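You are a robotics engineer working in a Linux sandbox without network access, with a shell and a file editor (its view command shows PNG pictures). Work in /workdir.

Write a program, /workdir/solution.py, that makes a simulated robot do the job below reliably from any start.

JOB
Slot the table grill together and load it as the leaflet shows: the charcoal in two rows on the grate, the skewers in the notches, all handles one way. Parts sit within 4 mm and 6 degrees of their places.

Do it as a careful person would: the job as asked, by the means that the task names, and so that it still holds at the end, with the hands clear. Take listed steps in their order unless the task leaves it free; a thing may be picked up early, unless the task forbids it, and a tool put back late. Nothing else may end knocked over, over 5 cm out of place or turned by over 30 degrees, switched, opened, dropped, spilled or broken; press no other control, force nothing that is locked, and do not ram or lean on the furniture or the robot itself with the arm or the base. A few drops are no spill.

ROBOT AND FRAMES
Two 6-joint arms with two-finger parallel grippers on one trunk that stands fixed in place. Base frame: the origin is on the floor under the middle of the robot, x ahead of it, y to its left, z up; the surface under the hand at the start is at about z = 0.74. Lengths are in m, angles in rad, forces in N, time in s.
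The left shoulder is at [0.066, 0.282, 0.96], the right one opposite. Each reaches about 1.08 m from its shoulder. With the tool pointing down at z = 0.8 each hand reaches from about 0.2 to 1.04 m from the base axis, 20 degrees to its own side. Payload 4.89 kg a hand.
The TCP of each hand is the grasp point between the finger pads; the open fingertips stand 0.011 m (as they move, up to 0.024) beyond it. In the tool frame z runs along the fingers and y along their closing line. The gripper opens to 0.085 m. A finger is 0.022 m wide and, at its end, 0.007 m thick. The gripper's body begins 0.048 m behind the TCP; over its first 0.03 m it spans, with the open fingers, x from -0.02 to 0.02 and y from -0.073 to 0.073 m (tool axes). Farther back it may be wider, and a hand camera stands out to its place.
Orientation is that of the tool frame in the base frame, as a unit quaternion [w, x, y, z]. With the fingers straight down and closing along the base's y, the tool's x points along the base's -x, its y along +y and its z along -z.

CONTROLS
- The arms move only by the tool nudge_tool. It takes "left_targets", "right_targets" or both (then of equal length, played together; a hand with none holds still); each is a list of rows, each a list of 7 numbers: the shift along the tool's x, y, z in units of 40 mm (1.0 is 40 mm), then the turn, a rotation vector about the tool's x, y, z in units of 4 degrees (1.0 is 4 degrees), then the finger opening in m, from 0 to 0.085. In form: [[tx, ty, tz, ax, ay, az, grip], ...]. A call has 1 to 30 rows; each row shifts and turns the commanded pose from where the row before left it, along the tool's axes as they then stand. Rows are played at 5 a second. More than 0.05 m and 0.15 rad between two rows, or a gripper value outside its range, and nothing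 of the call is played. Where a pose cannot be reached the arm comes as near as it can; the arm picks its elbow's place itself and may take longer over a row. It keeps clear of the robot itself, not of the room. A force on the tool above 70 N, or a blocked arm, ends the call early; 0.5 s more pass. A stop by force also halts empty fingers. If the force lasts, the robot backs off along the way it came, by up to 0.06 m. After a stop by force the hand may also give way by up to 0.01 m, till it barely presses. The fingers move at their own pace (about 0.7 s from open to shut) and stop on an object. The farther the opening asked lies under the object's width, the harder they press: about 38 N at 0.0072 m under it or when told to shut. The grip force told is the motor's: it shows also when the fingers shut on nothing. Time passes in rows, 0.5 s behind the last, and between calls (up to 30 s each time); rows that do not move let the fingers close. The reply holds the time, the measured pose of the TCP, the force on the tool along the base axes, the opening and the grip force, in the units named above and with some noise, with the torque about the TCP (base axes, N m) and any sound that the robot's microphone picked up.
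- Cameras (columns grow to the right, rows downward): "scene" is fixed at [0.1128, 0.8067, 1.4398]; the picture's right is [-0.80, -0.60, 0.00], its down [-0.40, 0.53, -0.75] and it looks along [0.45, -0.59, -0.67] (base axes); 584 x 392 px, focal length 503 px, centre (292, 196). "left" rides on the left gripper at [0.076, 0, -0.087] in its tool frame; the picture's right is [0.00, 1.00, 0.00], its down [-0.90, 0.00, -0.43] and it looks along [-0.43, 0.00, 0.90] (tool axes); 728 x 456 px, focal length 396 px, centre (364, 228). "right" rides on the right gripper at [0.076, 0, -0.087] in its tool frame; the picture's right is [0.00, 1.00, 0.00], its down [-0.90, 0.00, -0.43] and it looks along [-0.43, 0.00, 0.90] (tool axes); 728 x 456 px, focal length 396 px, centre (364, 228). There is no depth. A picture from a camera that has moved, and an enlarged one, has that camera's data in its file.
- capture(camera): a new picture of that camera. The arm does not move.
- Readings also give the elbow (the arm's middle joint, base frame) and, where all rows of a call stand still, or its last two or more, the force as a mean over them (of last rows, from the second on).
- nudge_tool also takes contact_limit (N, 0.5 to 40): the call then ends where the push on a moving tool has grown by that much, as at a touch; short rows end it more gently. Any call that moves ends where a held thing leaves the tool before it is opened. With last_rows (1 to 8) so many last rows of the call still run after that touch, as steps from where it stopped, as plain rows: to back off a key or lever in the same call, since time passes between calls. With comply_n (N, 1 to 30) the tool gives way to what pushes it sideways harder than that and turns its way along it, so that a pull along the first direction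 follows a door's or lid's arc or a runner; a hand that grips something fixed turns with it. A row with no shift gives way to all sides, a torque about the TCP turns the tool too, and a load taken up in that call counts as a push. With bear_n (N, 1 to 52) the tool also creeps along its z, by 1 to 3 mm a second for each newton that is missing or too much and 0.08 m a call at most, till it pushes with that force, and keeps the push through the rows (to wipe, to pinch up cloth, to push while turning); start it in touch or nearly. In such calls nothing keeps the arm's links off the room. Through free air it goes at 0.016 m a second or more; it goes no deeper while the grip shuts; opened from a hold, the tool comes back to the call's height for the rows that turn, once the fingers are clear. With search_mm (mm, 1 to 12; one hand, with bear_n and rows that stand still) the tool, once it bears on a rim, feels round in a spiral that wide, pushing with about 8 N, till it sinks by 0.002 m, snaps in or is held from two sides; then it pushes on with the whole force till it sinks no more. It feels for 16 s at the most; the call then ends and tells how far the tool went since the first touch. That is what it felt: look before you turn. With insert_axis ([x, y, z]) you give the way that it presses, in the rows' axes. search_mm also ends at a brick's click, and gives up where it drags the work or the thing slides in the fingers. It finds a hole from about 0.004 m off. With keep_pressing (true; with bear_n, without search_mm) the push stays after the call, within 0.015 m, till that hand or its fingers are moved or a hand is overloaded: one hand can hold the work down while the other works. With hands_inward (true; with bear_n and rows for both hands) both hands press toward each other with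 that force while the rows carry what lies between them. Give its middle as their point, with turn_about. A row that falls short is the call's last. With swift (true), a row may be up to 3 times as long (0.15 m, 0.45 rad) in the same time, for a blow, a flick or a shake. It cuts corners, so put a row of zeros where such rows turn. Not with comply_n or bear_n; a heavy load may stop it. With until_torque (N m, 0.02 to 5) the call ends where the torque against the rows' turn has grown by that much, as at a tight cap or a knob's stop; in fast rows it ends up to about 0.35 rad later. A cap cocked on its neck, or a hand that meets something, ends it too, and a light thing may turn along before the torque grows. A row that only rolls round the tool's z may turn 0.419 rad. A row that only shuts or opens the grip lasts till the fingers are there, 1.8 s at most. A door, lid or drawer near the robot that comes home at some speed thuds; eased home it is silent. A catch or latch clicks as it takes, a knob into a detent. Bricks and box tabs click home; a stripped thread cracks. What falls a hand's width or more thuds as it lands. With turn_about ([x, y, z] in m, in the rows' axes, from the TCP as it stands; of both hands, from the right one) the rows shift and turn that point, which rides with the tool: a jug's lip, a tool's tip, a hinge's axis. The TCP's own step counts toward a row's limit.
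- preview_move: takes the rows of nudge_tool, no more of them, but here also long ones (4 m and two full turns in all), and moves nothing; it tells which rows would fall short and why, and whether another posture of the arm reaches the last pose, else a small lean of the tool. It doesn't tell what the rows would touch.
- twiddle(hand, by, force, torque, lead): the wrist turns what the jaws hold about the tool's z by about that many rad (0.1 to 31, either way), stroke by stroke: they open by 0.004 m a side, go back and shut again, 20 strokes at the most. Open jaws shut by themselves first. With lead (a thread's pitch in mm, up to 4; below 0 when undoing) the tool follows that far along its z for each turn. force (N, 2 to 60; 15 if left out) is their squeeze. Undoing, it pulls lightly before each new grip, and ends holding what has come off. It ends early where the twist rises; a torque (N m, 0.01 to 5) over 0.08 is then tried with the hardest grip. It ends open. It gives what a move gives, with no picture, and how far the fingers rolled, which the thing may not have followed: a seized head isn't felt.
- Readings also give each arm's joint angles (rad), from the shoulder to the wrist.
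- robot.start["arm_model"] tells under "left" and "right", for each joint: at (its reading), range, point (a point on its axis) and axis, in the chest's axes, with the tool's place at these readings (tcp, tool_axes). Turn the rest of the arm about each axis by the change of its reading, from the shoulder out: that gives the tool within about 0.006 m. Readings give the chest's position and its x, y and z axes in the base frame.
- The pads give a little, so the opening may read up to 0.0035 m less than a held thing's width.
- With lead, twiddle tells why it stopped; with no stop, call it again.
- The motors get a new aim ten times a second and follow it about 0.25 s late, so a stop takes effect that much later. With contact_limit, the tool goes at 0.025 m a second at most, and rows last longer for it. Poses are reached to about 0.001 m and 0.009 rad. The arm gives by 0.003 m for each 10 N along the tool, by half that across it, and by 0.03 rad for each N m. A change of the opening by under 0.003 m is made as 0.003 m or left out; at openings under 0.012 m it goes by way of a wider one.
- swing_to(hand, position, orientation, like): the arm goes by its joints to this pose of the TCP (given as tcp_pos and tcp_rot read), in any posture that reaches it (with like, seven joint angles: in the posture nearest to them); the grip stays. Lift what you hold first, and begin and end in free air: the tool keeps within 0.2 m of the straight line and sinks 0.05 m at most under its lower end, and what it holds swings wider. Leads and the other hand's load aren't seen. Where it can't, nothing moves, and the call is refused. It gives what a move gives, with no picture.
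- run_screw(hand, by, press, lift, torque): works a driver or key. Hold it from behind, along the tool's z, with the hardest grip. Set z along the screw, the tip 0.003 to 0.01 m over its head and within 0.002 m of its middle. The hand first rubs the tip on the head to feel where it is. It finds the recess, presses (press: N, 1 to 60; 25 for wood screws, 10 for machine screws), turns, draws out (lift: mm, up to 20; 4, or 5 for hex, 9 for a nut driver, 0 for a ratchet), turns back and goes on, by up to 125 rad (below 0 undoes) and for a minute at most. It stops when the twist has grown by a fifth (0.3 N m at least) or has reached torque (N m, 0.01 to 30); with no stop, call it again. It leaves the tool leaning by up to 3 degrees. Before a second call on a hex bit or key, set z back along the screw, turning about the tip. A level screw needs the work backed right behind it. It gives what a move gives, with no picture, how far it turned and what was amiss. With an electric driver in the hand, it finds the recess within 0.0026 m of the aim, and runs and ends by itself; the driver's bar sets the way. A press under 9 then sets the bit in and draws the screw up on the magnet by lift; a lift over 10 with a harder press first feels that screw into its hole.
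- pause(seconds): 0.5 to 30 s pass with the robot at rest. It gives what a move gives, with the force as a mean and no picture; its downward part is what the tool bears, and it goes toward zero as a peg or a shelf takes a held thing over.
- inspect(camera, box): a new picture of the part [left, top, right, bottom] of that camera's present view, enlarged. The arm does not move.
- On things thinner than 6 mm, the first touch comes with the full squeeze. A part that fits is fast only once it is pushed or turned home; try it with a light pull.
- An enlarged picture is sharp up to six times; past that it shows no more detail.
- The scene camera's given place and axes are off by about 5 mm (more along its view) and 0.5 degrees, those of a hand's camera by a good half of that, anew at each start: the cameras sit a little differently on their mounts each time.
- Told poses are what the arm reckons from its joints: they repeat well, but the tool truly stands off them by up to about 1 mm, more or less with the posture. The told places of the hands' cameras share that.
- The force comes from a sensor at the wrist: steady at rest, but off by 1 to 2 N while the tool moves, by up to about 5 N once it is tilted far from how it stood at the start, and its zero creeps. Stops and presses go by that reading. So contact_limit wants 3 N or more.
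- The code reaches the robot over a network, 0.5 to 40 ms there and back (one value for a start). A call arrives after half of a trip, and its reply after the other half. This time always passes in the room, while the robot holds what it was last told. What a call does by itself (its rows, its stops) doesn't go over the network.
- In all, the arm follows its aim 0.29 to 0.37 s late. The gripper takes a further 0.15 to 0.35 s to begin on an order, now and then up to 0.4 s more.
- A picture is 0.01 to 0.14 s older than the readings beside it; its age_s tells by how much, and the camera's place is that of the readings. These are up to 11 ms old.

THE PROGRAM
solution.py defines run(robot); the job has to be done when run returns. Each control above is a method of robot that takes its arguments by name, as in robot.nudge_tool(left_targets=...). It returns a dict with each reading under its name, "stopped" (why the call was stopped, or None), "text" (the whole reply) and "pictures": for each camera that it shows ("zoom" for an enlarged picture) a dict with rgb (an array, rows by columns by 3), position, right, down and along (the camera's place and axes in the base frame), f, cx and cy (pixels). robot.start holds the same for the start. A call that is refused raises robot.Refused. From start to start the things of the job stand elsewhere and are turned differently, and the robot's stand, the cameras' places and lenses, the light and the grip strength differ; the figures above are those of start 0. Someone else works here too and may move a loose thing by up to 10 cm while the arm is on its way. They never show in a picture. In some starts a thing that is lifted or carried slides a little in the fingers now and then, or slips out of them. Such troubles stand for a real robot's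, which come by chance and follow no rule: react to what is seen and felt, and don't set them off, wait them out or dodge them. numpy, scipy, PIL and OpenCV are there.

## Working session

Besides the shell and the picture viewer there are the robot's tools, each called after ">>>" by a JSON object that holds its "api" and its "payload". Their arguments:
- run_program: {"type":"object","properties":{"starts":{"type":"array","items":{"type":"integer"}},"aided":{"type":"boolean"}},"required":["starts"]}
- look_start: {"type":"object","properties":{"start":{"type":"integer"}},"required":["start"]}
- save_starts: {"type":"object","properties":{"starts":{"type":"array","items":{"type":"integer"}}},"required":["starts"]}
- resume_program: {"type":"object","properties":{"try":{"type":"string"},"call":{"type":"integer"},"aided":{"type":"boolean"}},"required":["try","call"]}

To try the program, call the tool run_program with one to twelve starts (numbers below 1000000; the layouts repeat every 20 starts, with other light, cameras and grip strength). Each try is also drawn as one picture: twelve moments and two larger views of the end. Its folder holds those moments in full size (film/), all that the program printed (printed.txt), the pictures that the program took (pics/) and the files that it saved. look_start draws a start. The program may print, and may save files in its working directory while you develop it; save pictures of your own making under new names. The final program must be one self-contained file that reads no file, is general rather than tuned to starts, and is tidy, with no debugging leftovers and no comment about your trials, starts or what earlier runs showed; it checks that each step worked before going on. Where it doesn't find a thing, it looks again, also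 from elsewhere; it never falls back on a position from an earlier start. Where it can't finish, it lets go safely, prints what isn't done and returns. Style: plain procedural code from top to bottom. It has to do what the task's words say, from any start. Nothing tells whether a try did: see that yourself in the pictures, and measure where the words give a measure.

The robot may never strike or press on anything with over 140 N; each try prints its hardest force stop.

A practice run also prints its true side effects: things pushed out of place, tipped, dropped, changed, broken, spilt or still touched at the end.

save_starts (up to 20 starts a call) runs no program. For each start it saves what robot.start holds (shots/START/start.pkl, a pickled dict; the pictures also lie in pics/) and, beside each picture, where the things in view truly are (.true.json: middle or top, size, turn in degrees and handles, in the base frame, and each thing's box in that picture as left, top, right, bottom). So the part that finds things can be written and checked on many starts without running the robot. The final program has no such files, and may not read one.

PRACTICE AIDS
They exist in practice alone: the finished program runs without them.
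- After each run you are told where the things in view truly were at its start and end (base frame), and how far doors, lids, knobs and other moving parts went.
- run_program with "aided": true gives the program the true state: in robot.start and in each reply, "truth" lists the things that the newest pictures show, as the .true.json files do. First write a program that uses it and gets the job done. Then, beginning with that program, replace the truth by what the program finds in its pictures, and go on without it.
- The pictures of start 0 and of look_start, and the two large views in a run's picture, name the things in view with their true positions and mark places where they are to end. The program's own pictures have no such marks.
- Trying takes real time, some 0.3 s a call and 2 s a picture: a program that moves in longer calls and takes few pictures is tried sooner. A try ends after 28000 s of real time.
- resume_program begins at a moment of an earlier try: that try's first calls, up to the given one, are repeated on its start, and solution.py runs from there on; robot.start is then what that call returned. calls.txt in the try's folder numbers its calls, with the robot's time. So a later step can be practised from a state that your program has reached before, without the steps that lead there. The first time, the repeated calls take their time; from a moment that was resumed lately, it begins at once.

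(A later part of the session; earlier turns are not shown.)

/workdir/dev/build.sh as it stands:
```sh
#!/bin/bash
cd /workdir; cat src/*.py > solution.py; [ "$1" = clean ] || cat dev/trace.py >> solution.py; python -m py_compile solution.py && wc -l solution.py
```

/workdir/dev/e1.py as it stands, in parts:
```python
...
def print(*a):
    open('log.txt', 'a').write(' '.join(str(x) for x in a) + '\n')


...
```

```bash
cd /workdir && mkdir -p snap/035 && cp src/*.py snap/035/ && dev/build.sh clean && awk 'length>120' solution.py | wc -l; grep -nE "truth|_log|open\(|pickle|DEV" solution.py; python -m pyflakes solution.py 2>/dev/null; cp solution.py final_solution.py; cat tmp/meas.py; head -c 900 tmp/m023.txt
```

```text
1311 solution.py
0
import sys, numpy as np
G={'E':[(0,s*112,792) for s in(-1,1)],'S':[(s*50,0,807) for s in(-1,1)],'P':[(0,0,760)],'G':[(0,0,777)],
   'C':[(s*18,y,788) for s in(-1,1) for y in(-64.5,-21.5,21.5,64.5)],'K':[(-24,y,835) for y in range(-90,91,36)]}
for line in open(sys.argv[1]):
    n,rest=line.split(' ',1); it=[(p.split()[0],np.array(p.split()[1:],float)) for p in rest.split('|')]
    b=it[0][1]; a=np.radians(b[3]+90); R=np.array([[np.cos(a),np.sin(a)],[-np.sin(a),np.cos(a)]]); out=[]
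    for k in G:
        e=[];t=[];used=set()
        for kk,v in it:
            if kk!=k: continue
            c=np.r_[R@(v[:2]-b[:2]),v[2]]; d=[np.linalg.norm(c-g) for g in G[k]]; used.add(int(np.argmin(d))); e.append(min(d)); t.append(abs((v[3]-b[3]+45)%90-45))
        out.append('%s%d %.1fmm/%d°'%(k,len(used),max(e),max(t)))
    print(n,'  '.join(out))
400 B 601 127 753 -87|E 607 15 792 -177|S 651 129 807 93|E 595 239 792 -177|S 550 124 807 93|P 600 128 760 93|G 601 127 777 93|C 582 148 788 -87|C 615 192 788 -177|C 619 106 788 -87|C 579 190 788 94|C 585 105 788 -87|C 621 64 788 -177|C 616 150 788 -87|C 587 61 788 -177|K 573 180 835 -87
401 B 609 -13 753 -92|E 613 99 792 -2|S 559 -11 807 -92|E 605 -125 792 -2|S 659 -14 807 -92|P 609 -13 760 88|G 609 -12 777 -92|C 593 51 788 -2|C 628 7 788 -92|C 629 50 788 -2|C 592 9 788 178|C 590 -33 788 178|C 589 -75 788 -91|C 626 -36 788 -92|C 626 -78 788 -2|K 589 77 835 -92
402 B 659 130 753 -90|E 659 242 792 -180|S 608 130 807 -90|E 659 18 792 -180|S 709 130 807 90|P 658 131 760 -90|G 657 130 777 90|C 642 152 788 90|C 676 109 788 -90|C 677 67 788 -180|C 641 65 788 89|C 641 194 788 1|C 676 152 788 -90|C 677 194 788 -180|C 641 108 788 0|K 634 77 835 -90
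403 B 611 -16 753 -85|E 620 -128 792 4|S 561 -20
```

>>> {"api": "run_program", "payload": {"starts": [500,501,502,503,504,505,506,507,508,509,510,511]}}

```text
start 500: the program ran to its end; ended at 858 s after 471 calls; force stops 0; side effects: none; picture: runs/035_start500/film.png
truly, at the start (base frame, m): grill base middle [0.601, 0.127, 0.753], turned -87.0 degrees; green end plate middle [0.64, 0.44, 0.794], turned -91.0 degrees; notched side plate middle [0.708, 0.439, 0.789], turned -91.0 degrees; green end plate middle [0.606, 0.441, 0.794], turned -91.0 degrees; notched side plate middle [0.674, 0.439, 0.789], turned -91.0 degrees; ash pan middle [0.539, 0.442, 0.758], turned -91.0 degrees; fire grate middle [0.436, 0.444, 0.771], turned -91.0 degrees; charcoal cube middle [0.451, 0.267, 0.752], turned -69.0 degrees; charcoal cube middle [0.424, 0.158, 0.756], turned -88.0 degrees; charcoal cube middle [0.424, 0.102, 0.756], turned -92.0 degrees; charcoal cube middle [0.382, -0.124, 0.752], turned 117.0 degrees; charcoal cube middle [0.373, 0.215, 0.752], turned -129.0 degrees; charcoal cube middle [0.474, 0.158, 0.756], turned -93.0 degrees; charcoal cube middle [0.474, 0.102, 0.756], turned -86.0 degrees; charcoal cube middle [0.371, 0.047, 0.752], turned 161.0 degrees; beef skewer middle [0.588, -0.063, 0.76], turned -93.0 degrees
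truly, at the end (base frame, m): grill base middle [0.601, 0.127, 0.753], turned -87.0 degrees; green end plate middle [0.595, 0.239, 0.792], turned -177.0 degrees; notched side plate middle [0.551, 0.124, 0.807], turned 93.0 degrees; green end plate middle [0.607, 0.015, 0.792], turned -177.0 degrees; notched side plate middle [0.651, 0.13, 0.807], turned 93.0 degrees; ash pan middle [0.6, 0.127, 0.76], turned 93.0 degrees; fire grate middle [0.601, 0.127, 0.777], turned 93.0 degrees; charcoal cube middle [0.584, 0.104, 0.788], turned -87.0 degrees; charcoal cube middle [0.62, 0.106, 0.788], turned -87.0 degrees; charcoal cube middle [0.622, 0.064, 0.788], turned -177.0 degrees; charcoal cube middle [0.58, 0.191, 0.788], turned 94.0 degrees; charcoal cube middle [0.583, 0.148, 0.788], turned -87.0 degrees; charcoal cube middle [0.616, 0.15, 0.788], turned -87.0 degrees; charcoal cube middle [0.615, 0.192, 0.788], turned -177.0 degrees; charcoal cube middle [0.587, 0.062, 0.788], turned -178.0 degrees; beef skewer middle [0.575, 0.143, 0.835], turned -87.0 degrees
The grill is put together and loaded.

start 501: the program ran to its end; ended at 845 s after 467 calls; force stops 0; side effects: none; picture: runs/035_start501/film.png
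truly, at the start (base frame, m): grill base middle [0.609, -0.013, 0.753], turned -92.0 degrees; green end plate middle [0.648, 0.285, 0.794], turned -90.0 degrees; notched side plate middle [0.716, 0.285, 0.789], turned -90.0 degrees; green end plate middle [0.614, 0.285, 0.794], turned -90.0 degrees; notched side plate middle [0.682, 0.285, 0.789], turned -90.0 degrees; ash pan middle [0.547, 0.285, 0.758], turned -90.0 degrees; fire grate middle [0.444, 0.285, 0.771], turned -90.0 degrees; charcoal cube middle [0.373, -0.024, 0.752], turned -37.0 degrees; charcoal cube middle [0.424, 0.008, 0.756], turned -88.0 degrees; charcoal cube middle [0.424, -0.048, 0.756], turned -92.0 degrees; charcoal cube middle [0.389, -0.232, 0.752], turned 149.0 degrees; charcoal cube middle [0.422, 0.08, 0.756], turned -163.0 degrees; charcoal cube middle [0.474, 0.008, 0.756], turned -93.0 degrees; charcoal cube middle [0.474, -0.048, 0.756], turned -86.0 degrees; charcoal cube middle [0.474, -0.104, 0.756], turned -90.0 degrees; beef skewer middle [0.566, -0.215, 0.76], turned -90.0 degrees
truly, at the end (base frame, m): grill base middle [0.609, -0.013, 0.753], turned -92.0 degrees; green end plate middle [0.605, -0.125, 0.792], turned -2.0 degrees; notched side plate middle [0.659, -0.015, 0.807], turned 88.0 degrees; green end plate middle [0.612, 0.099, 0.792], turned -2.0 degrees; notched side plate middle [0.559, -0.011, 0.807], turned 88.0 degrees; ash pan middle [0.608, -0.013, 0.76], turned 88.0 degrees; fire grate middle [0.609, -0.013, 0.777], turned 88.0 degrees; charcoal cube middle [0.591, -0.033, 0.788], turned -2.0 degrees; charcoal cube middle [0.627, 0.009, 0.788], turned -92.0 degrees; charcoal cube middle [0.629, 0.051, 0.788], turned -2.0 degrees; charcoal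 cube middle [0.593, 0.009, 0.788], turned 178.0 degrees; charcoal cube middle [0.593, 0.052, 0.788], turned 179.0 degrees; charcoal cube middle [0.59, -0.076, 0.788], turned -92.0 degrees; charcoal cube middle [0.627, -0.035, 0.788], turned -92.0 degrees; charcoal cube middle [0.625, -0.077, 0.788], turned -2.0 degrees; beef skewer middle [0.586, 0.077, 0.835], turned -92.0 degrees
The grill is put together and loaded.

start 502: the program ran to its end; ended at 930 s after 517 calls; force stops 0; side effects: none; picture: runs/035_start502/film.png
truly, at the start (base frame, m): grill base middle [0.659, 0.13, 0.753], turned -90.0 degrees; green end plate middle [0.698, 0.435, 0.794], turned -90.0 degrees; notched side plate middle [0.766, 0.435, 0.789], turned -90.0 degrees; green end plate middle [0.664, 0.435, 0.794], turned -90.0 degrees; notched side plate middle [0.732, 0.435, 0.789], turned -90.0 degrees; ash pan middle [0.597, 0.435, 0.758], turned -90.0 degrees; fire grate middle [0.494, 0.435, 0.771], turned -90.0 degrees; charcoal cube middle [0.559, 0.265, 0.752], turned 94.0 degrees; charcoal cube middle [0.474, 0.158, 0.756], turned -88.0 degrees; charcoal cube middle [0.474, 0.102, 0.756], turned -92.0 degrees; charcoal cube middle [0.427, -0.016, 0.752], turned 94.0 degrees; charcoal cube middle [0.771, 0.091, 0.752], turned -21.0 degrees; charcoal cube middle [0.524, 0.158, 0.756], turned -93.0 degrees; charcoal cube middle [0.524, 0.102, 0.756], turned -86.0 degrees; charcoal cube middle [0.425, 0.242, 0.752], turned 1.0 degrees; beef skewer middle [0.619, -0.07, 0.76], turned -89.0 degrees
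truly, at the end (base frame, m): grill base middle [0.659, 0.13, 0.753], turned -90.0 degrees; green end plate middle [0.658, 0.242, 0.793], turned 0.0 degrees; notched side plate middle [0.709, 0.13, 0.807], turned -90.0 degrees; green end plate middle [0.659, 0.018, 0.793], turned 0.0 degrees; notched side plate middle [0.608, 0.13, 0.807], turned -90.0 degrees; ash pan middle [0.658, 0.13, 0.76], turned 90.0 degrees; fire grate middle [0.659, 0.132, 0.777], turned -90.0 degrees; charcoal cube middle [0.641, 0.15, 0.788], turned 91.0 degrees; charcoal cube middle [0.677, 0.194, 0.788], turned -179.0 degrees; charcoal cube middle [0.641, 0.193, 0.788], turned -89.0 degrees; charcoal cube middle [0.641, 0.108, 0.788], turned 90.0 degrees; charcoal cube middle [0.677, 0.106, 0.788], turned 0.0 degrees; charcoal cube middle [0.677, 0.064, 0.788], turned 179.0 degrees; charcoal cube middle [0.675, 0.151, 0.788], turned -89.0 degrees; charcoal cube middle [0.641, 0.065, 0.788], turned 0.0 degrees; beef skewer middle [0.633, 0.22, 0.835], turned -90.0 degrees
The grill is put together and loaded.

start 503: the program ran to its end; ended at 857 s after 469 calls; force stops 0; side effects: none; picture: runs/035_start503/film.png
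truly, at the start (base frame, m): grill base middle [0.611, -0.016, 0.753], turned -85.0 degrees; green end plate middle [0.645, 0.29, 0.794], turned -88.0 degrees; notched side plate middle [0.713, 0.292, 0.789], turned -88.0 degrees; green end plate middle [0.611, 0.288, 0.794], turned -88.0 degrees; notched side plate middle [0.679, 0.291, 0.789], turned -88.0 degrees; ash pan middle [0.544, 0.286, 0.758], turned -88.0 degrees; fire grate middle [0.428, 0.327, 0.771], turned 94.0 degrees; charcoal cube middle [0.438, 0.117, 0.752], turned 2.0 degrees; charcoal cube middle [0.427, 0.007, 0.756], turned -89.0 degrees; charcoal cube middle [0.426, -0.049, 0.756], turned -93.0 degrees; charcoal cube middle [0.425, -0.105, 0.756], turned -86.0 degrees; charcoal cube middle [0.478, 0.062, 0.756], turned -90.0 degrees; charcoal cube middle [0.477, 0.006, 0.756], turned -94.0 degrees; charcoal cube middle [0.476, -0.05, 0.756], turned -87.0 degrees; charcoal cube middle [0.389, -0.179, 0.752], turned 88.0 degrees; beef skewer middle [0.566, -0.215, 0.76], turned -90.0 degrees
truly, at the end (base frame, m): grill base middle [0.611, -0.016, 0.753], turned -85.0 degrees; green end plate middle [0.62, -0.128, 0.792], turned 5.0 degrees; notched side plate middle [0.561, -0.021, 0.807], turned -86.0 degrees; green end plate middle [0.602, 0.095, 0.792], turned 5.0 degrees; notched side plate middle [0.661, -0.012, 0.807], turned -85.0 degrees; ash pan middle [0.61, -0.015, 0.76], turned -85.0 degrees; fire grate middle [0.611, -0.016, 0.777], turned 94.0 degrees; charcoal cube middle [0.634, -0.078, 0.788], turned -85.0 degrees; charcoal cube middle [0.598, -0.082, 0.788], turned -85.0 degrees; charcoal cube middle [0.631, -0.036, 0.788], turned -85.0 degrees; charcoal cube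 middle [0.624, 0.049, 0.788], turned -175.0 degrees; charcoal cube middle [0.595, -0.039, 0.788], turned -86.0 degrees; charcoal cube middle [0.589, 0.046, 0.788], turned -85.0 degrees; charcoal cube middle [0.627, 0.007, 0.788], turned -85.0 degrees; charcoal cube middle [0.591, 0.003, 0.788], turned 95.0 degrees; beef skewer middle [0.58, 0.072, 0.835], turned -85.0 degrees
The grill is put together and loaded.

start 504: the program ran to its end; ended at 854 s after 467 calls; force stops 0; side effects: none; picture: runs/035_start504/film.png
truly, at the start (base frame, m): grill base middle [0.603, -0.029, 0.753], turned -91.0 degrees; green end plate middle [0.643, 0.285, 0.794], turned -88.0 degrees; notched side plate middle [0.711, 0.287, 0.789], turned -88.0 degrees; green end plate middle [0.609, 0.284, 0.794], turned -88.0 degrees; notched side plate middle [0.677, 0.286, 0.789], turned -88.0 degrees; ash pan middle [0.542, 0.281, 0.758], turned -88.0 degrees; fire grate middle [0.439, 0.278, 0.771], turned -88.0 degrees; charcoal cube middle [0.735, 0.021, 0.752], turned 140.0 degrees; charcoal cube middle [0.42, 0.013, 0.756], turned -90.0 degrees; charcoal cube middle [0.418, -0.043, 0.756], turned -94.0 degrees; charcoal cube middle [0.456, -0.158, 0.752], turned 100.0 degrees; charcoal cube middle [0.473, 0.067, 0.756], turned -91.0 degrees; charcoal cube middle [0.47, 0.011, 0.756], turned -95.0 degrees; charcoal cube middle [0.468, -0.045, 0.756], turned -88.0 degrees; charcoal cube middle [0.383, -0.296, 0.752], turned -68.0 degrees; beef skewer middle [0.566, -0.215, 0.76], turned -90.0 degrees
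truly, at the end (base frame, m): grill base middle [0.603, -0.029, 0.753], turned -91.0 degrees; green end plate middle [0.605, 0.083, 0.792], turned -1.0 degrees; notched side plate middle [0.554, -0.028, 0.807], turned 89.0 degrees; green end plate middle [0.602, -0.141, 0.792], turned -1.0 degrees; notched side plate middle [0.654, -0.03, 0.807], turned 89.0 degrees; ash pan middle [0.603, -0.029, 0.76], turned 89.0 degrees; fire grate middle [0.603, -0.029, 0.777], turned 89.0 degrees; charcoal cube middle [0.585, -0.007, 0.788], turned 179.0 degrees; charcoal cube middle [0.622, 0.035, 0.788], turned -1.0 degrees; charcoal cube middle [0.62, -0.052, 0.788], turned -91.0 degrees; charcoal cube middle [0.585, 0.036, 0.788], turned 90.0 degrees; charcoal cube middle [0.584, -0.093, 0.788], turned -91.0 degrees; charcoal cube middle [0.621, -0.095, 0.788], turned -1.0 degrees; charcoal cube middle [0.621, -0.008, 0.788], turned -91.0 degrees; charcoal cube middle [0.584, -0.051, 0.788], turned -90.0 degrees; beef skewer middle [0.58, 0.061, 0.835], turned -91.0 degrees
The grill is put together and loaded.

start 505: the program ran to its end; ended at 1012 s after 545 calls; force stops 0; side effects: none; picture: runs/035_start505/film.png
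truly, at the start (base frame, m): grill base middle [0.765, 0.086, 0.753], turned -88.0 degrees; green end plate middle [0.798, 0.385, 0.794], turned -90.0 degrees; notched side plate middle [0.866, 0.385, 0.789], turned -90.0 degrees; green end plate middle [0.764, 0.385, 0.794], turned -90.0 degrees; notched side plate middle [0.832, 0.385, 0.789], turned -90.0 degrees; ash pan middle [0.697, 0.385, 0.758], turned -90.0 degrees; fire grate middle [0.594, 0.385, 0.771], turned -90.0 degrees; charcoal cube middle [0.569, -0.012, 0.756], turned 37.0 degrees; charcoal cube middle [0.576, 0.108, 0.756], turned -89.0 degrees; charcoal cube middle [0.575, 0.052, 0.756], turned -93.0 degrees; charcoal cube middle [0.525, 0.111, 0.752], turned -46.0 degrees; charcoal cube middle [0.527, 0.216, 0.752], turned 93.0 degrees; charcoal cube middle [0.626, 0.108, 0.756], turned -94.0 degrees; charcoal cube middle [0.625, 0.052, 0.756], turned -87.0 degrees; charcoal cube middle [0.625, -0.004, 0.756], turned -91.0 degrees; beef skewer middle [0.725, -0.115, 0.76], turned -93.0 degrees
truly, at the end (base frame, m): grill base middle [0.765, 0.086, 0.753], turned -88.0 degrees; green end plate middle [0.761, 0.198, 0.792], turned -178.0 degrees; notched side plate middle [0.715, 0.084, 0.807], turned 92.0 degrees; green end plate middle [0.768, -0.026, 0.792], turned -178.0 degrees; notched side plate middle [0.815, 0.087, 0.807], turned 92.0 degrees; ash pan middle [0.764, 0.087, 0.76], turned 92.0 degrees; fire grate middle [0.764, 0.086, 0.777], turned 92.0 degrees; charcoal cube middle [0.745, 0.108, 0.788], turned 2.0 degrees; charcoal cube middle [0.785, 0.022, 0.788], turned -179.0 degrees; charcoal cube middle [0.78, 0.15, 0.788], turned -178.0 degrees; charcoal cube middle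 [0.747, 0.064, 0.788], turned -88.0 degrees; charcoal cube middle [0.781, 0.109, 0.788], turned 92.0 degrees; charcoal cube middle [0.749, 0.021, 0.788], turned -89.0 degrees; charcoal cube middle [0.783, 0.065, 0.788], turned -88.0 degrees; charcoal cube middle [0.745, 0.151, 0.788], turned -87.0 degrees; beef skewer middle [0.744, -0.005, 0.835], turned 92.0 degrees
The grill is put together and loaded.

start 506: the program ran to its end; ended at 865 s after 467 calls; force stops 0; side effects: none; picture: runs/035_start506/film.png
truly, at the start (base frame, m): grill base middle [0.609, -0.02, 0.753], turned -90.0 degrees; green end plate middle [0.648, 0.285, 0.794], turned -90.0 degrees; notched side plate middle [0.716, 0.285, 0.789], turned -90.0 degrees; green end plate middle [0.614, 0.285, 0.794], turned -90.0 degrees; notched side plate middle [0.682, 0.285, 0.789], turned -90.0 degrees; ash pan middle [0.547, 0.285, 0.758], turned -90.0 degrees; fire grate middle [0.444, 0.285, 0.771], turned -90.0 degrees; charcoal cube middle [0.453, 0.089, 0.756], turned -79.0 degrees; charcoal cube middle [0.424, 0.02, 0.756], turned -92.0 degrees; charcoal cube middle [0.42, -0.036, 0.756], turned -96.0 degrees; charcoal cube middle [0.368, -0.225, 0.752], turned -111.0 degrees; charcoal cube middle [0.746, 0.028, 0.752], turned -2.0 degrees; charcoal cube middle [0.474, 0.016, 0.756], turned -97.0 degrees; charcoal cube middle [0.47, -0.04, 0.756], turned -90.0 degrees; charcoal cube middle [0.384, -0.153, 0.752], turned -84.0 degrees; beef skewer middle [0.565, -0.215, 0.76], turned -90.0 degrees
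truly, at the end (base frame, m): grill base middle [0.609, -0.02, 0.753], turned -90.0 degrees; green end plate middle [0.609, 0.092, 0.792], turned 0.0 degrees; notched side plate middle [0.559, -0.02, 0.807], turned -90.0 degrees; green end plate middle [0.609, -0.132, 0.792], turned 0.0 degrees; notched side plate middle [0.659, -0.02, 0.807], turned 90.0 degrees; ash pan middle [0.609, -0.02, 0.76], turned 90.0 degrees; fire grate middle [0.609, -0.02, 0.777], turned -90.0 degrees; charcoal cube middle [0.591, 0.044, 0.788], turned -91.0 degrees; charcoal cube middle [0.626, -0.041, 0.788], turned -90.0 degrees; charcoal cube middle [0.627, 0.044, 0.788], turned -180.0 degrees; charcoal cube middle [0.591, 0.001, 0.788], turned -91.0 degrees; charcoal cube middle [0.591, -0.041, 0.788], turned 0.0 degrees; charcoal cube middle [0.627, 0.002, 0.788], turned -90.0 degrees; charcoal cube middle [0.627, -0.084, 0.788], turned -180.0 degrees; charcoal cube middle [0.591, -0.084, 0.788], turned -90.0 degrees; beef skewer middle [0.583, 0.07, 0.835], turned -90.0 degrees
The grill is put together and loaded.

start 507: the program ran to its end; ended at 903 s after 490 calls; force stops 0; side effects: none; picture: runs/035_start507/film.png
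truly, at the start (base frame, m): grill base middle [0.722, -0.021, 0.753], turned -98.0 degrees; green end plate middle [0.748, 0.285, 0.794], turned -90.0 degrees; notched side plate middle [0.816, 0.285, 0.789], turned -90.0 degrees; green end plate middle [0.714, 0.285, 0.794], turned -90.0 degrees; notched side plate middle [0.782, 0.285, 0.789], turned -90.0 degrees; ash pan middle [0.647, 0.285, 0.758], turned -90.0 degrees; fire grate middle [0.544, 0.285, 0.771], turned -90.0 degrees; charcoal cube middle [0.488, -0.259, 0.752], turned -71.0 degrees; charcoal cube middle [0.524, 0.008, 0.756], turned -88.0 degrees; charcoal cube middle [0.524, -0.048, 0.756], turned -92.0 degrees; charcoal cube middle [0.571, 0.076, 0.756], turned 84.0 degrees; charcoal cube middle [0.567, -0.09, 0.756], turned 115.0 degrees; charcoal cube middle [0.574, 0.008, 0.756], turned -93.0 degrees; charcoal cube middle [0.574, -0.048, 0.756], turned -86.0 degrees; charcoal cube middle [0.478, -0.019, 0.752], turned 161.0 degrees; beef skewer middle [0.665, -0.215, 0.76], turned -90.0 degrees
truly, at the end (base frame, m): grill base middle [0.722, -0.021, 0.753], turned -98.0 degrees; green end plate middle [0.737, 0.09, 0.792], turned -8.0 degrees; notched side plate middle [0.673, -0.015, 0.807], turned -98.0 degrees; green end plate middle [0.707, -0.132, 0.792], turned -8.0 degrees; notched side plate middle [0.772, -0.028, 0.807], turned -98.0 degrees; ash pan middle [0.722, -0.021, 0.76], turned -98.0 degrees; fire grate middle [0.722, -0.021, 0.777], turned -98.0 degrees; charcoal cube middle [0.707, 0.002, 0.788], turned -97.0 degrees; charcoal cube middle [0.749, 0.04, 0.788], turned -8.0 degrees; charcoal cube middle [0.742, -0.003, 0.788], turned -98.0 degrees; charcoal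 cube middle [0.695, -0.083, 0.788], turned 82.0 degrees; charcoal cube middle [0.713, 0.044, 0.788], turned 172.0 degrees; charcoal cube middle [0.732, -0.089, 0.788], turned -8.0 degrees; charcoal cube middle [0.7, -0.04, 0.788], turned -98.0 degrees; charcoal cube middle [0.736, -0.046, 0.788], turned 172.0 degrees; beef skewer middle [0.71, 0.071, 0.835], turned -98.0 degrees
The grill is put together and loaded.

start 508: the program ran to its end; ended at 908 s after 484 calls; force stops 0; side effects: none; picture: runs/035_start508/film.png
truly, at the start (base frame, m): grill base middle [0.661, 0.025, 0.753], turned -91.0 degrees; green end plate middle [0.698, 0.335, 0.794], turned -90.0 degrees; notched side plate middle [0.766, 0.335, 0.789], turned -90.0 degrees; green end plate middle [0.664, 0.335, 0.794], turned -90.0 degrees; notched side plate middle [0.732, 0.335, 0.789], turned -90.0 degrees; ash pan middle [0.597, 0.335, 0.758], turned -90.0 degrees; fire grate middle [0.494, 0.335, 0.771], turned -90.0 degrees; charcoal cube middle [0.518, 0.108, 0.756], turned 23.0 degrees; charcoal cube middle [0.474, 0.058, 0.756], turned -88.0 degrees; charcoal cube middle [0.474, 0.002, 0.756], turned -92.0 degrees; charcoal cube middle [0.474, -0.054, 0.756], turned -85.0 degrees; charcoal cube middle [0.425, 0.144, 0.752], turned 8.0 degrees; charcoal cube middle [0.524, 0.058, 0.756], turned -93.0 degrees; charcoal cube middle [0.524, 0.002, 0.756], turned -86.0 degrees; charcoal cube middle [0.443, -0.121, 0.752], turned 111.0 degrees; beef skewer middle [0.421, -0.296, 0.752], turned -179.0 degrees
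truly, at the end (base frame, m): grill base middle [0.661, 0.025, 0.753], turned -91.0 degrees; green end plate middle [0.662, 0.137, 0.792], turned -1.0 degrees; notched side plate middle [0.611, 0.025, 0.807], turned 90.0 degrees; green end plate middle [0.661, -0.087, 0.792], turned -1.0 degrees; notched side plate middle [0.711, 0.024, 0.807], turned 90.0 degrees; ash pan middle [0.66, 0.027, 0.76], turned 90.0 degrees; fire grate middle [0.662, 0.024, 0.777], turned 90.0 degrees; charcoal cube middle [0.679, 0.046, 0.788], turned 0.0 degrees; charcoal cube middle [0.679, 0.004, 0.788], turned -90.0 degrees; charcoal cube middle [0.678, -0.039, 0.788], turned 0.0 degrees; charcoal cube middle [0.643, -0.039, 0.788], turned -90.0 degrees; charcoal cube middle [0.643, 0.004, 0.788], turned 0.0 degrees; charcoal cube middle [0.644, 0.047, 0.788], turned -90.0 degrees; charcoal cube middle [0.68, 0.089, 0.788], turned 0.0 degrees; charcoal cube middle [0.644, 0.09, 0.788], turned 91.0 degrees; beef skewer middle [0.635, -0.065, 0.835], turned 89.0 degrees
The grill is put together and loaded.

start 509: the program ran to its end; ended at 870 s after 475 calls; force stops 0; side effects: none; picture: runs/035_start509/film.png
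truly, at the start (base frame, m): grill base middle [0.61, -0.017, 0.753], turned -92.0 degrees; green end plate middle [0.648, 0.285, 0.794], turned -90.0 degrees; notched side plate middle [0.716, 0.285, 0.789], turned -90.0 degrees; green end plate middle [0.614, 0.285, 0.794], turned -90.0 degrees; notched side plate middle [0.682, 0.285, 0.789], turned -90.0 degrees; ash pan middle [0.547, 0.285, 0.758], turned -90.0 degrees; fire grate middle [0.444, 0.285, 0.771], turned -90.0 degrees; charcoal cube middle [0.376, -0.129, 0.752], turned -161.0 degrees; charcoal cube middle [0.424, 0.008, 0.756], turned -88.0 degrees; charcoal cube middle [0.424, -0.048, 0.756], turned -92.0 degrees; charcoal cube middle [0.373, -0.035, 0.752], turned -70.0 degrees; charcoal cube middle [0.736, 0.001, 0.752], turned 38.0 degrees; charcoal cube middle [0.474, 0.008, 0.756], turned -93.0 degrees; charcoal cube middle [0.474, -0.048, 0.756], turned -86.0 degrees; charcoal cube middle [0.388, -0.182, 0.752], turned 180.0 degrees; beef skewer middle [0.562, -0.219, 0.76], turned -89.0 degrees
truly, at the end (base frame, m): grill base middle [0.61, -0.017, 0.753], turned -92.0 degrees; green end plate middle [0.613, 0.095, 0.792], turned -2.0 degrees; notched side plate middle [0.66, -0.019, 0.807], turned -92.0 degrees; green end plate middle [0.606, -0.129, 0.792], turned -2.0 degrees; notched side plate middle [0.56, -0.015, 0.807], turned -92.0 degrees; ash pan middle [0.61, -0.017, 0.76], turned -92.0 degrees; fire grate middle [0.61, -0.017, 0.777], turned -92.0 degrees; charcoal cube middle [0.592, -0.038, 0.788], turned 178.0 degrees; charcoal cube middle [0.629, 0.004, 0.788], turned -92.0 degrees; charcoal cube middle [0.63, 0.045, 0.788], turned -2.0 degrees; charcoal cube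 middle [0.627, -0.039, 0.788], turned -92.0 degrees; charcoal cube middle [0.594, 0.005, 0.788], turned -3.0 degrees; charcoal cube middle [0.59, -0.081, 0.788], turned -93.0 degrees; charcoal cube middle [0.626, -0.082, 0.788], turned -2.0 degrees; charcoal cube middle [0.594, 0.048, 0.788], turned 179.0 degrees; beef skewer middle [0.588, 0.073, 0.835], turned -92.0 degrees
The grill is put together and loaded.

start 510: the program ran to its end; ended at 845 s after 477 calls; force stops 0; side effects: none; picture: runs/035_start510/film.png
truly, at the start (base frame, m): grill base middle [0.659, -0.02, 0.753], turned -90.0 degrees; green end plate middle [0.698, 0.285, 0.794], turned -90.0 degrees; notched side plate middle [0.766, 0.285, 0.789], turned -90.0 degrees; green end plate middle [0.664, 0.285, 0.794], turned -90.0 degrees; notched side plate middle [0.732, 0.285, 0.789], turned -90.0 degrees; ash pan middle [0.597, 0.285, 0.758], turned -90.0 degrees; fire grate middle [0.494, 0.285, 0.771], turned -90.0 degrees; charcoal cube middle [0.419, -0.155, 0.752], turned -106.0 degrees; charcoal cube middle [0.469, 0.002, 0.756], turned -76.0 degrees; charcoal cube middle [0.48, -0.053, 0.756], turned -80.0 degrees; charcoal cube middle [0.441, -0.26, 0.752], turned -72.0 degrees; charcoal cube middle [0.556, 0.112, 0.752], turned 160.0 degrees; charcoal cube middle [0.518, 0.013, 0.756], turned -81.0 degrees; charcoal cube middle [0.529, -0.042, 0.756], turned -74.0 degrees; charcoal cube middle [0.773, 0.071, 0.752], turned -158.0 degrees; beef skewer middle [0.623, -0.218, 0.76], turned -88.0 degrees
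truly, at the end (base frame, m): grill base middle [0.659, -0.02, 0.753], turned -90.0 degrees; green end plate middle [0.658, 0.092, 0.792], turned 0.0 degrees; notched side plate middle [0.609, -0.019, 0.807], turned -90.0 degrees; green end plate middle [0.66, -0.132, 0.792], turned 0.0 degrees; notched side plate middle [0.709, -0.02, 0.807], turned -90.0 degrees; ash pan middle [0.659, -0.019, 0.76], turned 90.0 degrees; fire grate middle [0.658, -0.019, 0.777], turned -89.0 degrees; charcoal cube middle [0.641, -0.085, 0.788], turned -90.0 degrees; charcoal cube middle [0.678, 0.046, 0.788], turned -180.0 degrees; charcoal cube middle [0.676, -0.041, 0.788], turned -90.0 degrees; charcoal cube middle [0.641, 0.044, 0.788], turned -90.0 degrees; charcoal cube middle [0.641, -0.042, 0.788], turned -180.0 degrees; charcoal cube middle [0.678, -0.083, 0.788], turned 180.0 degrees; charcoal cube middle [0.676, 0.002, 0.788], turned -90.0 degrees; charcoal cube middle [0.641, 0.003, 0.788], turned 180.0 degrees; beef skewer middle [0.634, 0.07, 0.835], turned -90.0 degrees
The grill is put together and loaded.

start 511: the program ran to its end; ended at 881 s after 477 calls; force stops 0; side effects: none; picture: runs/035_start511/film.png
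truly, at the start (base frame, m): grill base middle [0.762, -0.033, 0.753], turned -89.0 degrees; green end plate middle [0.798, 0.285, 0.794], turned -90.0 degrees; notched side plate middle [0.866, 0.285, 0.789], turned -90.0 degrees; green end plate middle [0.764, 0.285, 0.794], turned -90.0 degrees; notched side plate middle [0.832, 0.285, 0.789], turned -90.0 degrees; ash pan middle [0.697, 0.285, 0.758], turned -90.0 degrees; fire grate middle [0.594, 0.285, 0.771], turned -90.0 degrees; charcoal cube middle [0.573, 0.118, 0.752], turned -177.0 degrees; charcoal cube middle [0.576, -0.002, 0.756], turned -85.0 degrees; charcoal cube middle [0.58, -0.058, 0.756], turned -89.0 degrees; charcoal cube middle [0.54, -0.187, 0.752], turned 140.0 degrees; charcoal cube middle [0.526, 0.129, 0.752], turned 177.0 degrees; charcoal cube middle [0.626, 0.001, 0.756], turned -90.0 degrees; charcoal cube middle [0.63, -0.055, 0.756], turned -83.0 degrees; charcoal cube middle [0.605, -0.099, 0.756], turned -15.0 degrees; beef skewer middle [0.715, -0.215, 0.76], turned -90.0 degrees
truly, at the end (base frame, m): grill base middle [0.762, -0.033, 0.753], turned -89.0 degrees; green end plate middle [0.761, 0.079, 0.792], turned 0.0 degrees; notched side plate middle [0.711, -0.034, 0.807], turned 90.0 degrees; green end plate middle [0.762, -0.145, 0.792], turned -180.0 degrees; notched side plate middle [0.812, -0.033, 0.807], turned 90.0 degrees; ash pan middle [0.761, -0.033, 0.76], turned 90.0 degrees; fire grate middle [0.761, -0.034, 0.777], turned 91.0 degrees; charcoal cube middle [0.745, -0.098, 0.788], turned 179.0 degrees; charcoal cube middle [0.779, 0.031, 0.788], turned -179.0 degrees; charcoal cube middle [0.779, -0.056, 0.788], turned -90.0 degrees; charcoal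 cube middle [0.744, -0.013, 0.788], turned -180.0 degrees; charcoal cube middle [0.779, -0.011, 0.788], turned -179.0 degrees; charcoal cube middle [0.78, -0.098, 0.788], turned -180.0 degrees; charcoal cube middle [0.744, 0.03, 0.788], turned -90.0 degrees; charcoal cube middle [0.744, -0.055, 0.788], turned 0.0 degrees; beef skewer middle [0.735, 0.056, 0.835], turned -89.0 degrees
The grill is put together and loaded.
```

```bash
cd /workdir && cat > tmp/m035.txt <<'E'
500 B 601 127 753 -87|E 595 239 792 -177|S 551 124 807 93|E 607 15 792 -177|S 651 130 807 93|P 600 127 760 93|G 601 127 777 93|C 584 104 788 -87|C 620 106 788 -87|C 622 64 788 -177|C 580 191 788 94|C 583 148 788 -87|C 616 150 788 -87|C 615 192 788 -177|C 587 62 788 -178|K 575 143 835 -87
501 B 609 -13 753 -92|E 605 -125 792 -2|S 659 -15 807 88|E 612 99 792 -2|S 559 -11 807 88|P 608 -13 760 88|G 609 -13 777 88|C 591 -33 788 -2|C 627 9 788 -92|C 629 51 788 -2|C 593 9 788 178|C 593 52 788 179|C 590 -76 788 -92|C 627 -35 788 -92|C 625 -77 788 -2|K 586 77 835 -92
502 B 659 130 753 -90|E 658 242 793 0|S 709 130 807 -90|E 659 18 793 0|S 608 130 807 -90|P 658 130 760 90|G 659 132 777 -90|C 641 150 788 91|C 677 194 788 -179|C 641 193 788 -89|C 641 108 788 90|C 677 106 788 0|C 677 64 788 179|C 675 151 788 -89|C 641 65 788 0|K 633 220 835 -90
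503 B 611 -16 753 -85|E 620 -128 792 5|S 561 -21 807 -86|E 602 95 792 5|S 661 -12 807 -85|P 610 -15 760 -85|G 611 -16 777 94|C 634 -78 788 -85|C 598 -82 788 -85|C 631 -36 788 -85|C 624 49 788 -175|C 595 -39 788 -86|C 589 46 788 -85|C 627 7 788 -85|C 591 3 788 95|K 580 72 835 -85
504 B 603 -29 753 -91|E 605 83 792 -1|S 554 -28 807 89|E 602 -141 792 -1|S 654 -30 807 89|P 603 -29 760 89|G 603 -29 777 89|C 585 -7 788 179|C 622 35 788 -1|C 620 -52 788 -91|C 585 36 788 90|C 584 -93 788 -91|C 621 -95 788 -1|C 621 -8 788 -91|C 584 -51 788 -90|K 580 61 835 -91
505 B 765 86 753 -88|E 761 198 792 -178|S 715 84 807 92|E 768 -26 792 -178|S 815 87 807 92|P 764 87 760 92|G 764 86 777 92|C 745 108 788 2|C 785 22 788 -179|C 780 150 788 -178|C 747 64 788 -88|C 781 109 788 92|C 749 21 788 -89|C 783 65 788 -88|C 745 151 788 -87|K 744 -5 835 92
506 B 609 -20 753 -90|E 609 92 792 0|S 559 -20 807 -90|E 609 -132 792 0|S 659 -20 807 90|P 609 -20 760 90|G 609 -20 777 -90|C 591 44 788 -91|C 626 -41 788 -90|C 627 44 788 -180|C 591 1 788 -91|C 591 -41 788 0|C 627 2 788 -90|C 627 -84 788 -180|C 591 -84 788 -90|K 583 70 835 -90
507 B 722 -21 753 -98|E 737 90 792 -8|S 673 -15 807 -98|E 707 -132 792 -8|S 772 -28 807 -98|P 722 -21 760 -98|G 722 -21 777 -98|C 707 2 788 -97|C 749 40 788 -8|C 742 -3 788 -98|C 695 -83 788 82|C 713 44 788 172|C 732 -89 788 -8|C 700 -40 788 -98|C 736 -46 788 172|K 710 71 835 -98
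508 B 661 25 753 -91|E 662 137 792 -1|S 611 25 807 90|E 661 -87 792 -1|S 711 24 807 90|P 660 27 760 90|G 662 24 777 90|C 679 46 788 0|C 679 4 788 -90|C 678 -39 788 0|C 643 -39 788 -90|C 643 4 788 0|C 644 47 788 -90|C 680 89 788 0|C 644 90 788 91|K 635 -65 835 89
509 B 610 -17 753 -92|E 613 95 792 -2|S 660 -19 807 -92|E 606 -129 792 -2|S 560 -15 807 -92|P 610 -17 760 -92|G 610 -17 777 -92|C 592 -38 788 178|C 629 4 788 -92|C 630 45 788 -2|C 627 -39 788 -92|C 594 5 788 -3|C 590 -81 788 -93|C 626 -82 788 -2|C 594 48 788 179|K 588 73 835 -92
510 B 659 -20 753 -90|E 658 92 792 0|S 609 -19 807 -90|E 660 -132 792 0|S 709 -20 807 -90|P 659 -19 760 90|G 658 -19 777 -89|C 641 -85 788 -90|C 678 46 788 -180|C 676 -41 788 -90|C 641 44 788 -90|C 641 -42 788 -180|C 678 -83 788 180|C 676 2 788 -90|C 641 3 788 180|K 634 70 835 -90
511 B 762 -33 753 -89|E 761 79 792 0|S 711 -34 807 90|E 762 -145 792 -180|S 812 -33 807 90|P 761 -33 760 90|G 761 -34 777 91|C 745 -98 788 179|C 779 31 788 -179|C 779 -56 788 -90|C 744 -13 788 -180|C 779 -11 788 -179|C 780 -98 788 -180|C 744 30 788 -90|C 744 -55 788 0|K 735 56 835 -89
E
python tmp/meas.py tmp/m035.txt; python - <<'E'
import glob,cv2,numpy as np
ims=[]
for d in sorted(glob.glob('/workdir/runs/035_*')):
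    f=sorted(glob.glob(d+'/pics/*.png')); im=cv2.imread(f[-1])[0:360,110:620].copy()
    n=[int(x.split('/')[-1][:3]) for x in f]
    print(d[-3:],len(f),''.join(chr(ord('a')+min(b-a,25)) for a,b in zip(n,n[1:]))[26:])
    cv2.putText(im,d[-3:],(5,22),0,0.8,(0,255,255),2); ims.append(im)
cv2.imwrite('/workdir/tmp/v.png',np.vstack([np.hstack(ims[i:i+3]) for i in range(0,12,3)]))
E
```

```text
500 E2 0.2mm/0°  S2 0.4mm/0°  P1 1.0mm/0°  G1 0.0mm/0°  C8 1.9mm/1°  K1 1.3mm/0°
501 E2 0.9mm/0°  S2 0.3mm/0°  P1 1.0mm/0°  G1 0.0mm/0°  C8 1.5mm/1°  K1 2.3mm/0°
502 E2 1.4mm/0°  S2 1.0mm/0°  P1 1.0mm/0°  G1 2.0mm/0°  C8 2.5mm/1°  K1 2.0mm/0°
503 E2 1.0mm/0°  S2 0.7mm/1°  P1 1.4mm/0°  G1 0.0mm/1°  C8 1.7mm/1°  K1 0.9mm/0°
504 E2 1.0mm/0°  S2 1.0mm/0°  P1 0.0mm/0°  G1 0.0mm/0°  C8 1.6mm/1°  K1 0.7mm/0°
505 E2 0.9mm/0°  S2 0.7mm/0°  P1 1.4mm/0°  G1 1.0mm/0°  C8 1.7mm/1°  K1 0.3mm/0°
506 E2 0.0mm/0°  S2 0.0mm/0°  P1 0.0mm/0°  G1 0.0mm/0°  C8 1.1mm/1°  K1 2.0mm/0°
507 E2 0.6mm/0°  S2 1.1mm/0°  P1 0.0mm/0°  G1 0.0mm/0°  C8 2.0mm/1°  K1 0.9mm/0°
508 E2 2.0mm/0°  S2 0.9mm/1°  P1 2.2mm/1°  G1 1.4mm/1°  C8 1.1mm/2°  K1 0.6mm/0°
509 E2 0.9mm/0°  S2 0.3mm/0°  P1 0.0mm/0°  G1 0.0mm/0°  C8 1.8mm/1°  K1 1.4mm/0°
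510 E2 1.0mm/0°  S2 1.0mm/0°  P1 1.0mm/0°  G1 1.4mm/1°  C8 1.8mm/0°  K1 1.0mm/0°
511 E2 2.0mm/1°  S2 1.0mm/1°  P1 1.0mm/1°  G1 1.4mm/0°  C8 2.3mm/2°  K1 1.5mm/0°
500 144 dcdcjkccdccdijcdclhccclhccdhhccdhhcccigdcchhcccigcdchhccchhccchhcccigcccigceccgcgdcccgchccccgchccccgcgdcccgcgcdccgcgc
501 141 cddcjkccdijcdclhccdkhccdhhcdcigccdhhcccigccdhgdcchhcccigcdcigcechhcccigcdcdgcgcccdgcgcccdgcgcccdgcgcccchcgcccchcgc
502 157 dcdcjkccdccdijcdclhcdckgcdcigcdchhcccihccchdhhcccigccdhgcdchgdccccchhcccigcccjchhccccgchcdccgdgccccgchccccgchccccgjccccgcgdcccgcgc
503 143 cddcjkccdijdcckhccdjhccdhhcecccihcccigcccigcdchhcccigcccigcccigcechhccchhcdcchcgcccchcgcccchcgcccchcgcccchcgccccgdgc
504 141 cddcjkccdijdcclhccdkhcdcigcdcigccdhhcccigccdhgddcigcccigccdhgcechhcccigcdcdgcgcccdgcgcccdgcgcccdgcgcccchcgcccchcgc
505 168 cddcjkccdijdcclhccdkhccdhhcdcigccdhhcccigcdchhcccigcccigccdhgcdchhccccccigcccdkcchcgcccchcgcccciccgchccccfccfccfccfcdgcgccccgccgcgccccdccgcgc
506 141 cddcjkccdijdcclhccdjhccdhhcdcigccdhhcccigcechhcccigcccigcdchgddcjgcccigcddcgcgcdccgcgcdccgcgcdccgcgccdcgcgcccdgcgc
507 149 cddcjkccdijcdckgdcdjhcdcigcdcigccdhhcccigcdchhcccigcccigcechhcdcigcccigcddcgcgcdccgcgcdccgcgcdccghccdcccgcgcdccgcgcccdgcgc
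508 145 cddcjkccdijdccgdkhccclhccdhhcdchhcccihccchhcccigcdchhccchhccchhcccjgcccjcihcdcchcgcccchcgcccchcgcccchcgcccchcgccccgdgc
509 143 cddckdikccdijcdcjhcdcjhcdcigcdcigccdhhcccigcccigcechhccchhcccigcdcigcccigceccgchccccgchccccgchccccgchccccgchccccgcgc
510 144 cddcjkccdijdcclhccckgcdcigcdcigccdhcigcdchhccechhcccigcccigcccigcechhccchhcdccgdgccccgdgccccgdgccccgchccccgchccccgcgd
511 145 cddcjkccdijcdclhccdkhccdhhcdcigccdhhcccigcdchhcccigcccigcechgddcjgccccccdigddccgchccccgdgccccgdgccccgchccccgchccccgcgd
```

View /workdir/tmp/v.png

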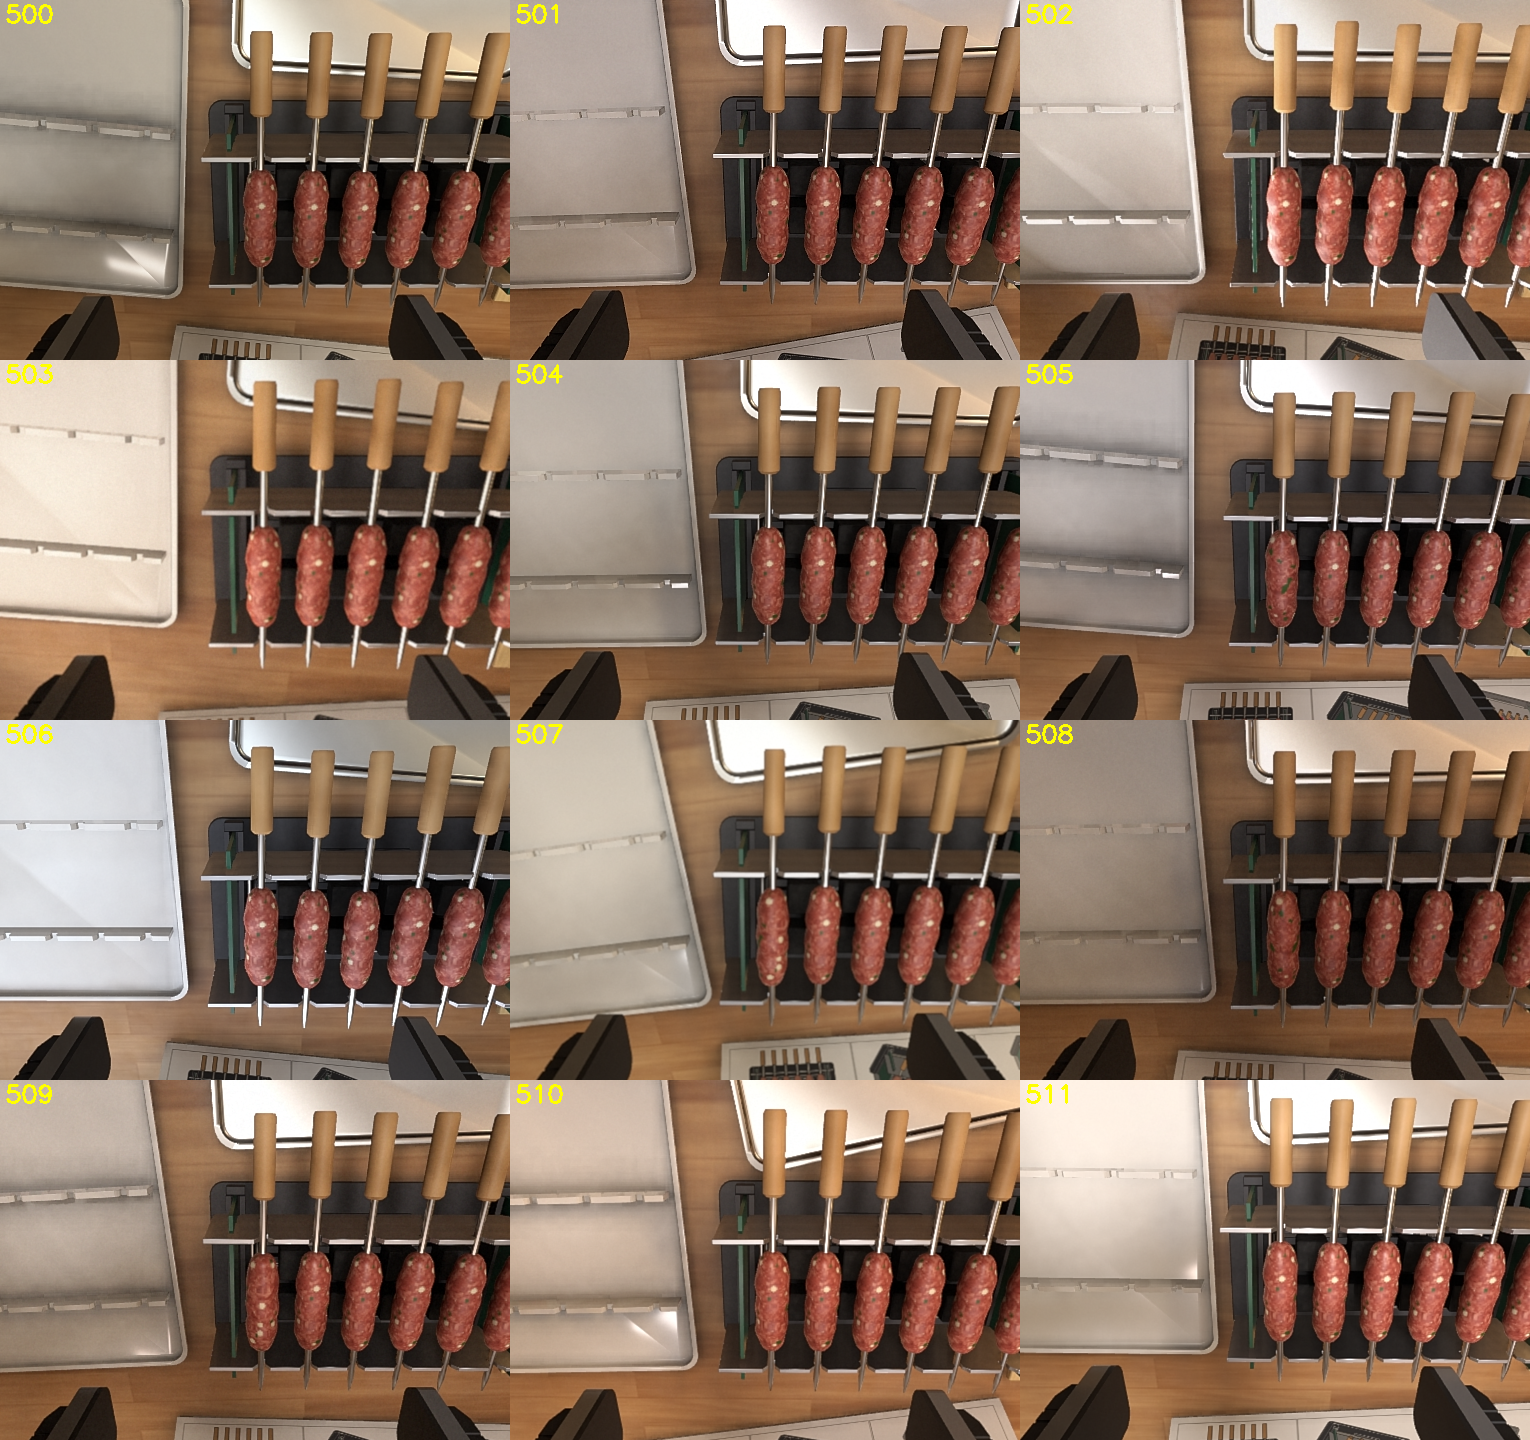

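```bash
cd /workdir && head -5 runs/035_start505/calls.txt; grep -ciE "left the tool|thud|stopped|force" runs/035_*/calls.txt; python - <<'E'
import glob,cv2,numpy as np
ims=[]
for d in sorted(glob.glob('/workdir/runs/035_*')):
    f=sorted(glob.glob(d+'/pics/*.png')); im=cv2.imread(f[-2])[0:340,130:640].copy()
    cv2.putText(im,d[-3:],(5,22),0,0.8,(0,255,255),2); ims.append(cv2.resize(im,None,fx=0.75,fy=0.75,interpolation=cv2.INTER_AREA))
cv2.imwrite('/workdir/tmp/v.png',np.vstack([np.hstack(ims[i:i+4]) for i in range(0,12,4)]))
E
```

```text
1 3.1 s nudge_tool
2 4.4 s nudge_tool
3 7.1 s nudge_tool
4 7.1 s capture
5 9.1 s nudge_tool
runs/035_start500/calls.txt:0
runs/035_start501/calls.txt:0
runs/035_start502/calls.txt:0
runs/035_start503/calls.txt:0
runs/035_start504/calls.txt:0
runs/035_start505/calls.txt:0
runs/035_start506/calls.txt:0
runs/035_start507/calls.txt:0
runs/035_start508/calls.txt:0
runs/035_start509/calls.txt:0
runs/035_start510/calls.txt:0
runs/035_start511/calls.txt:0
```

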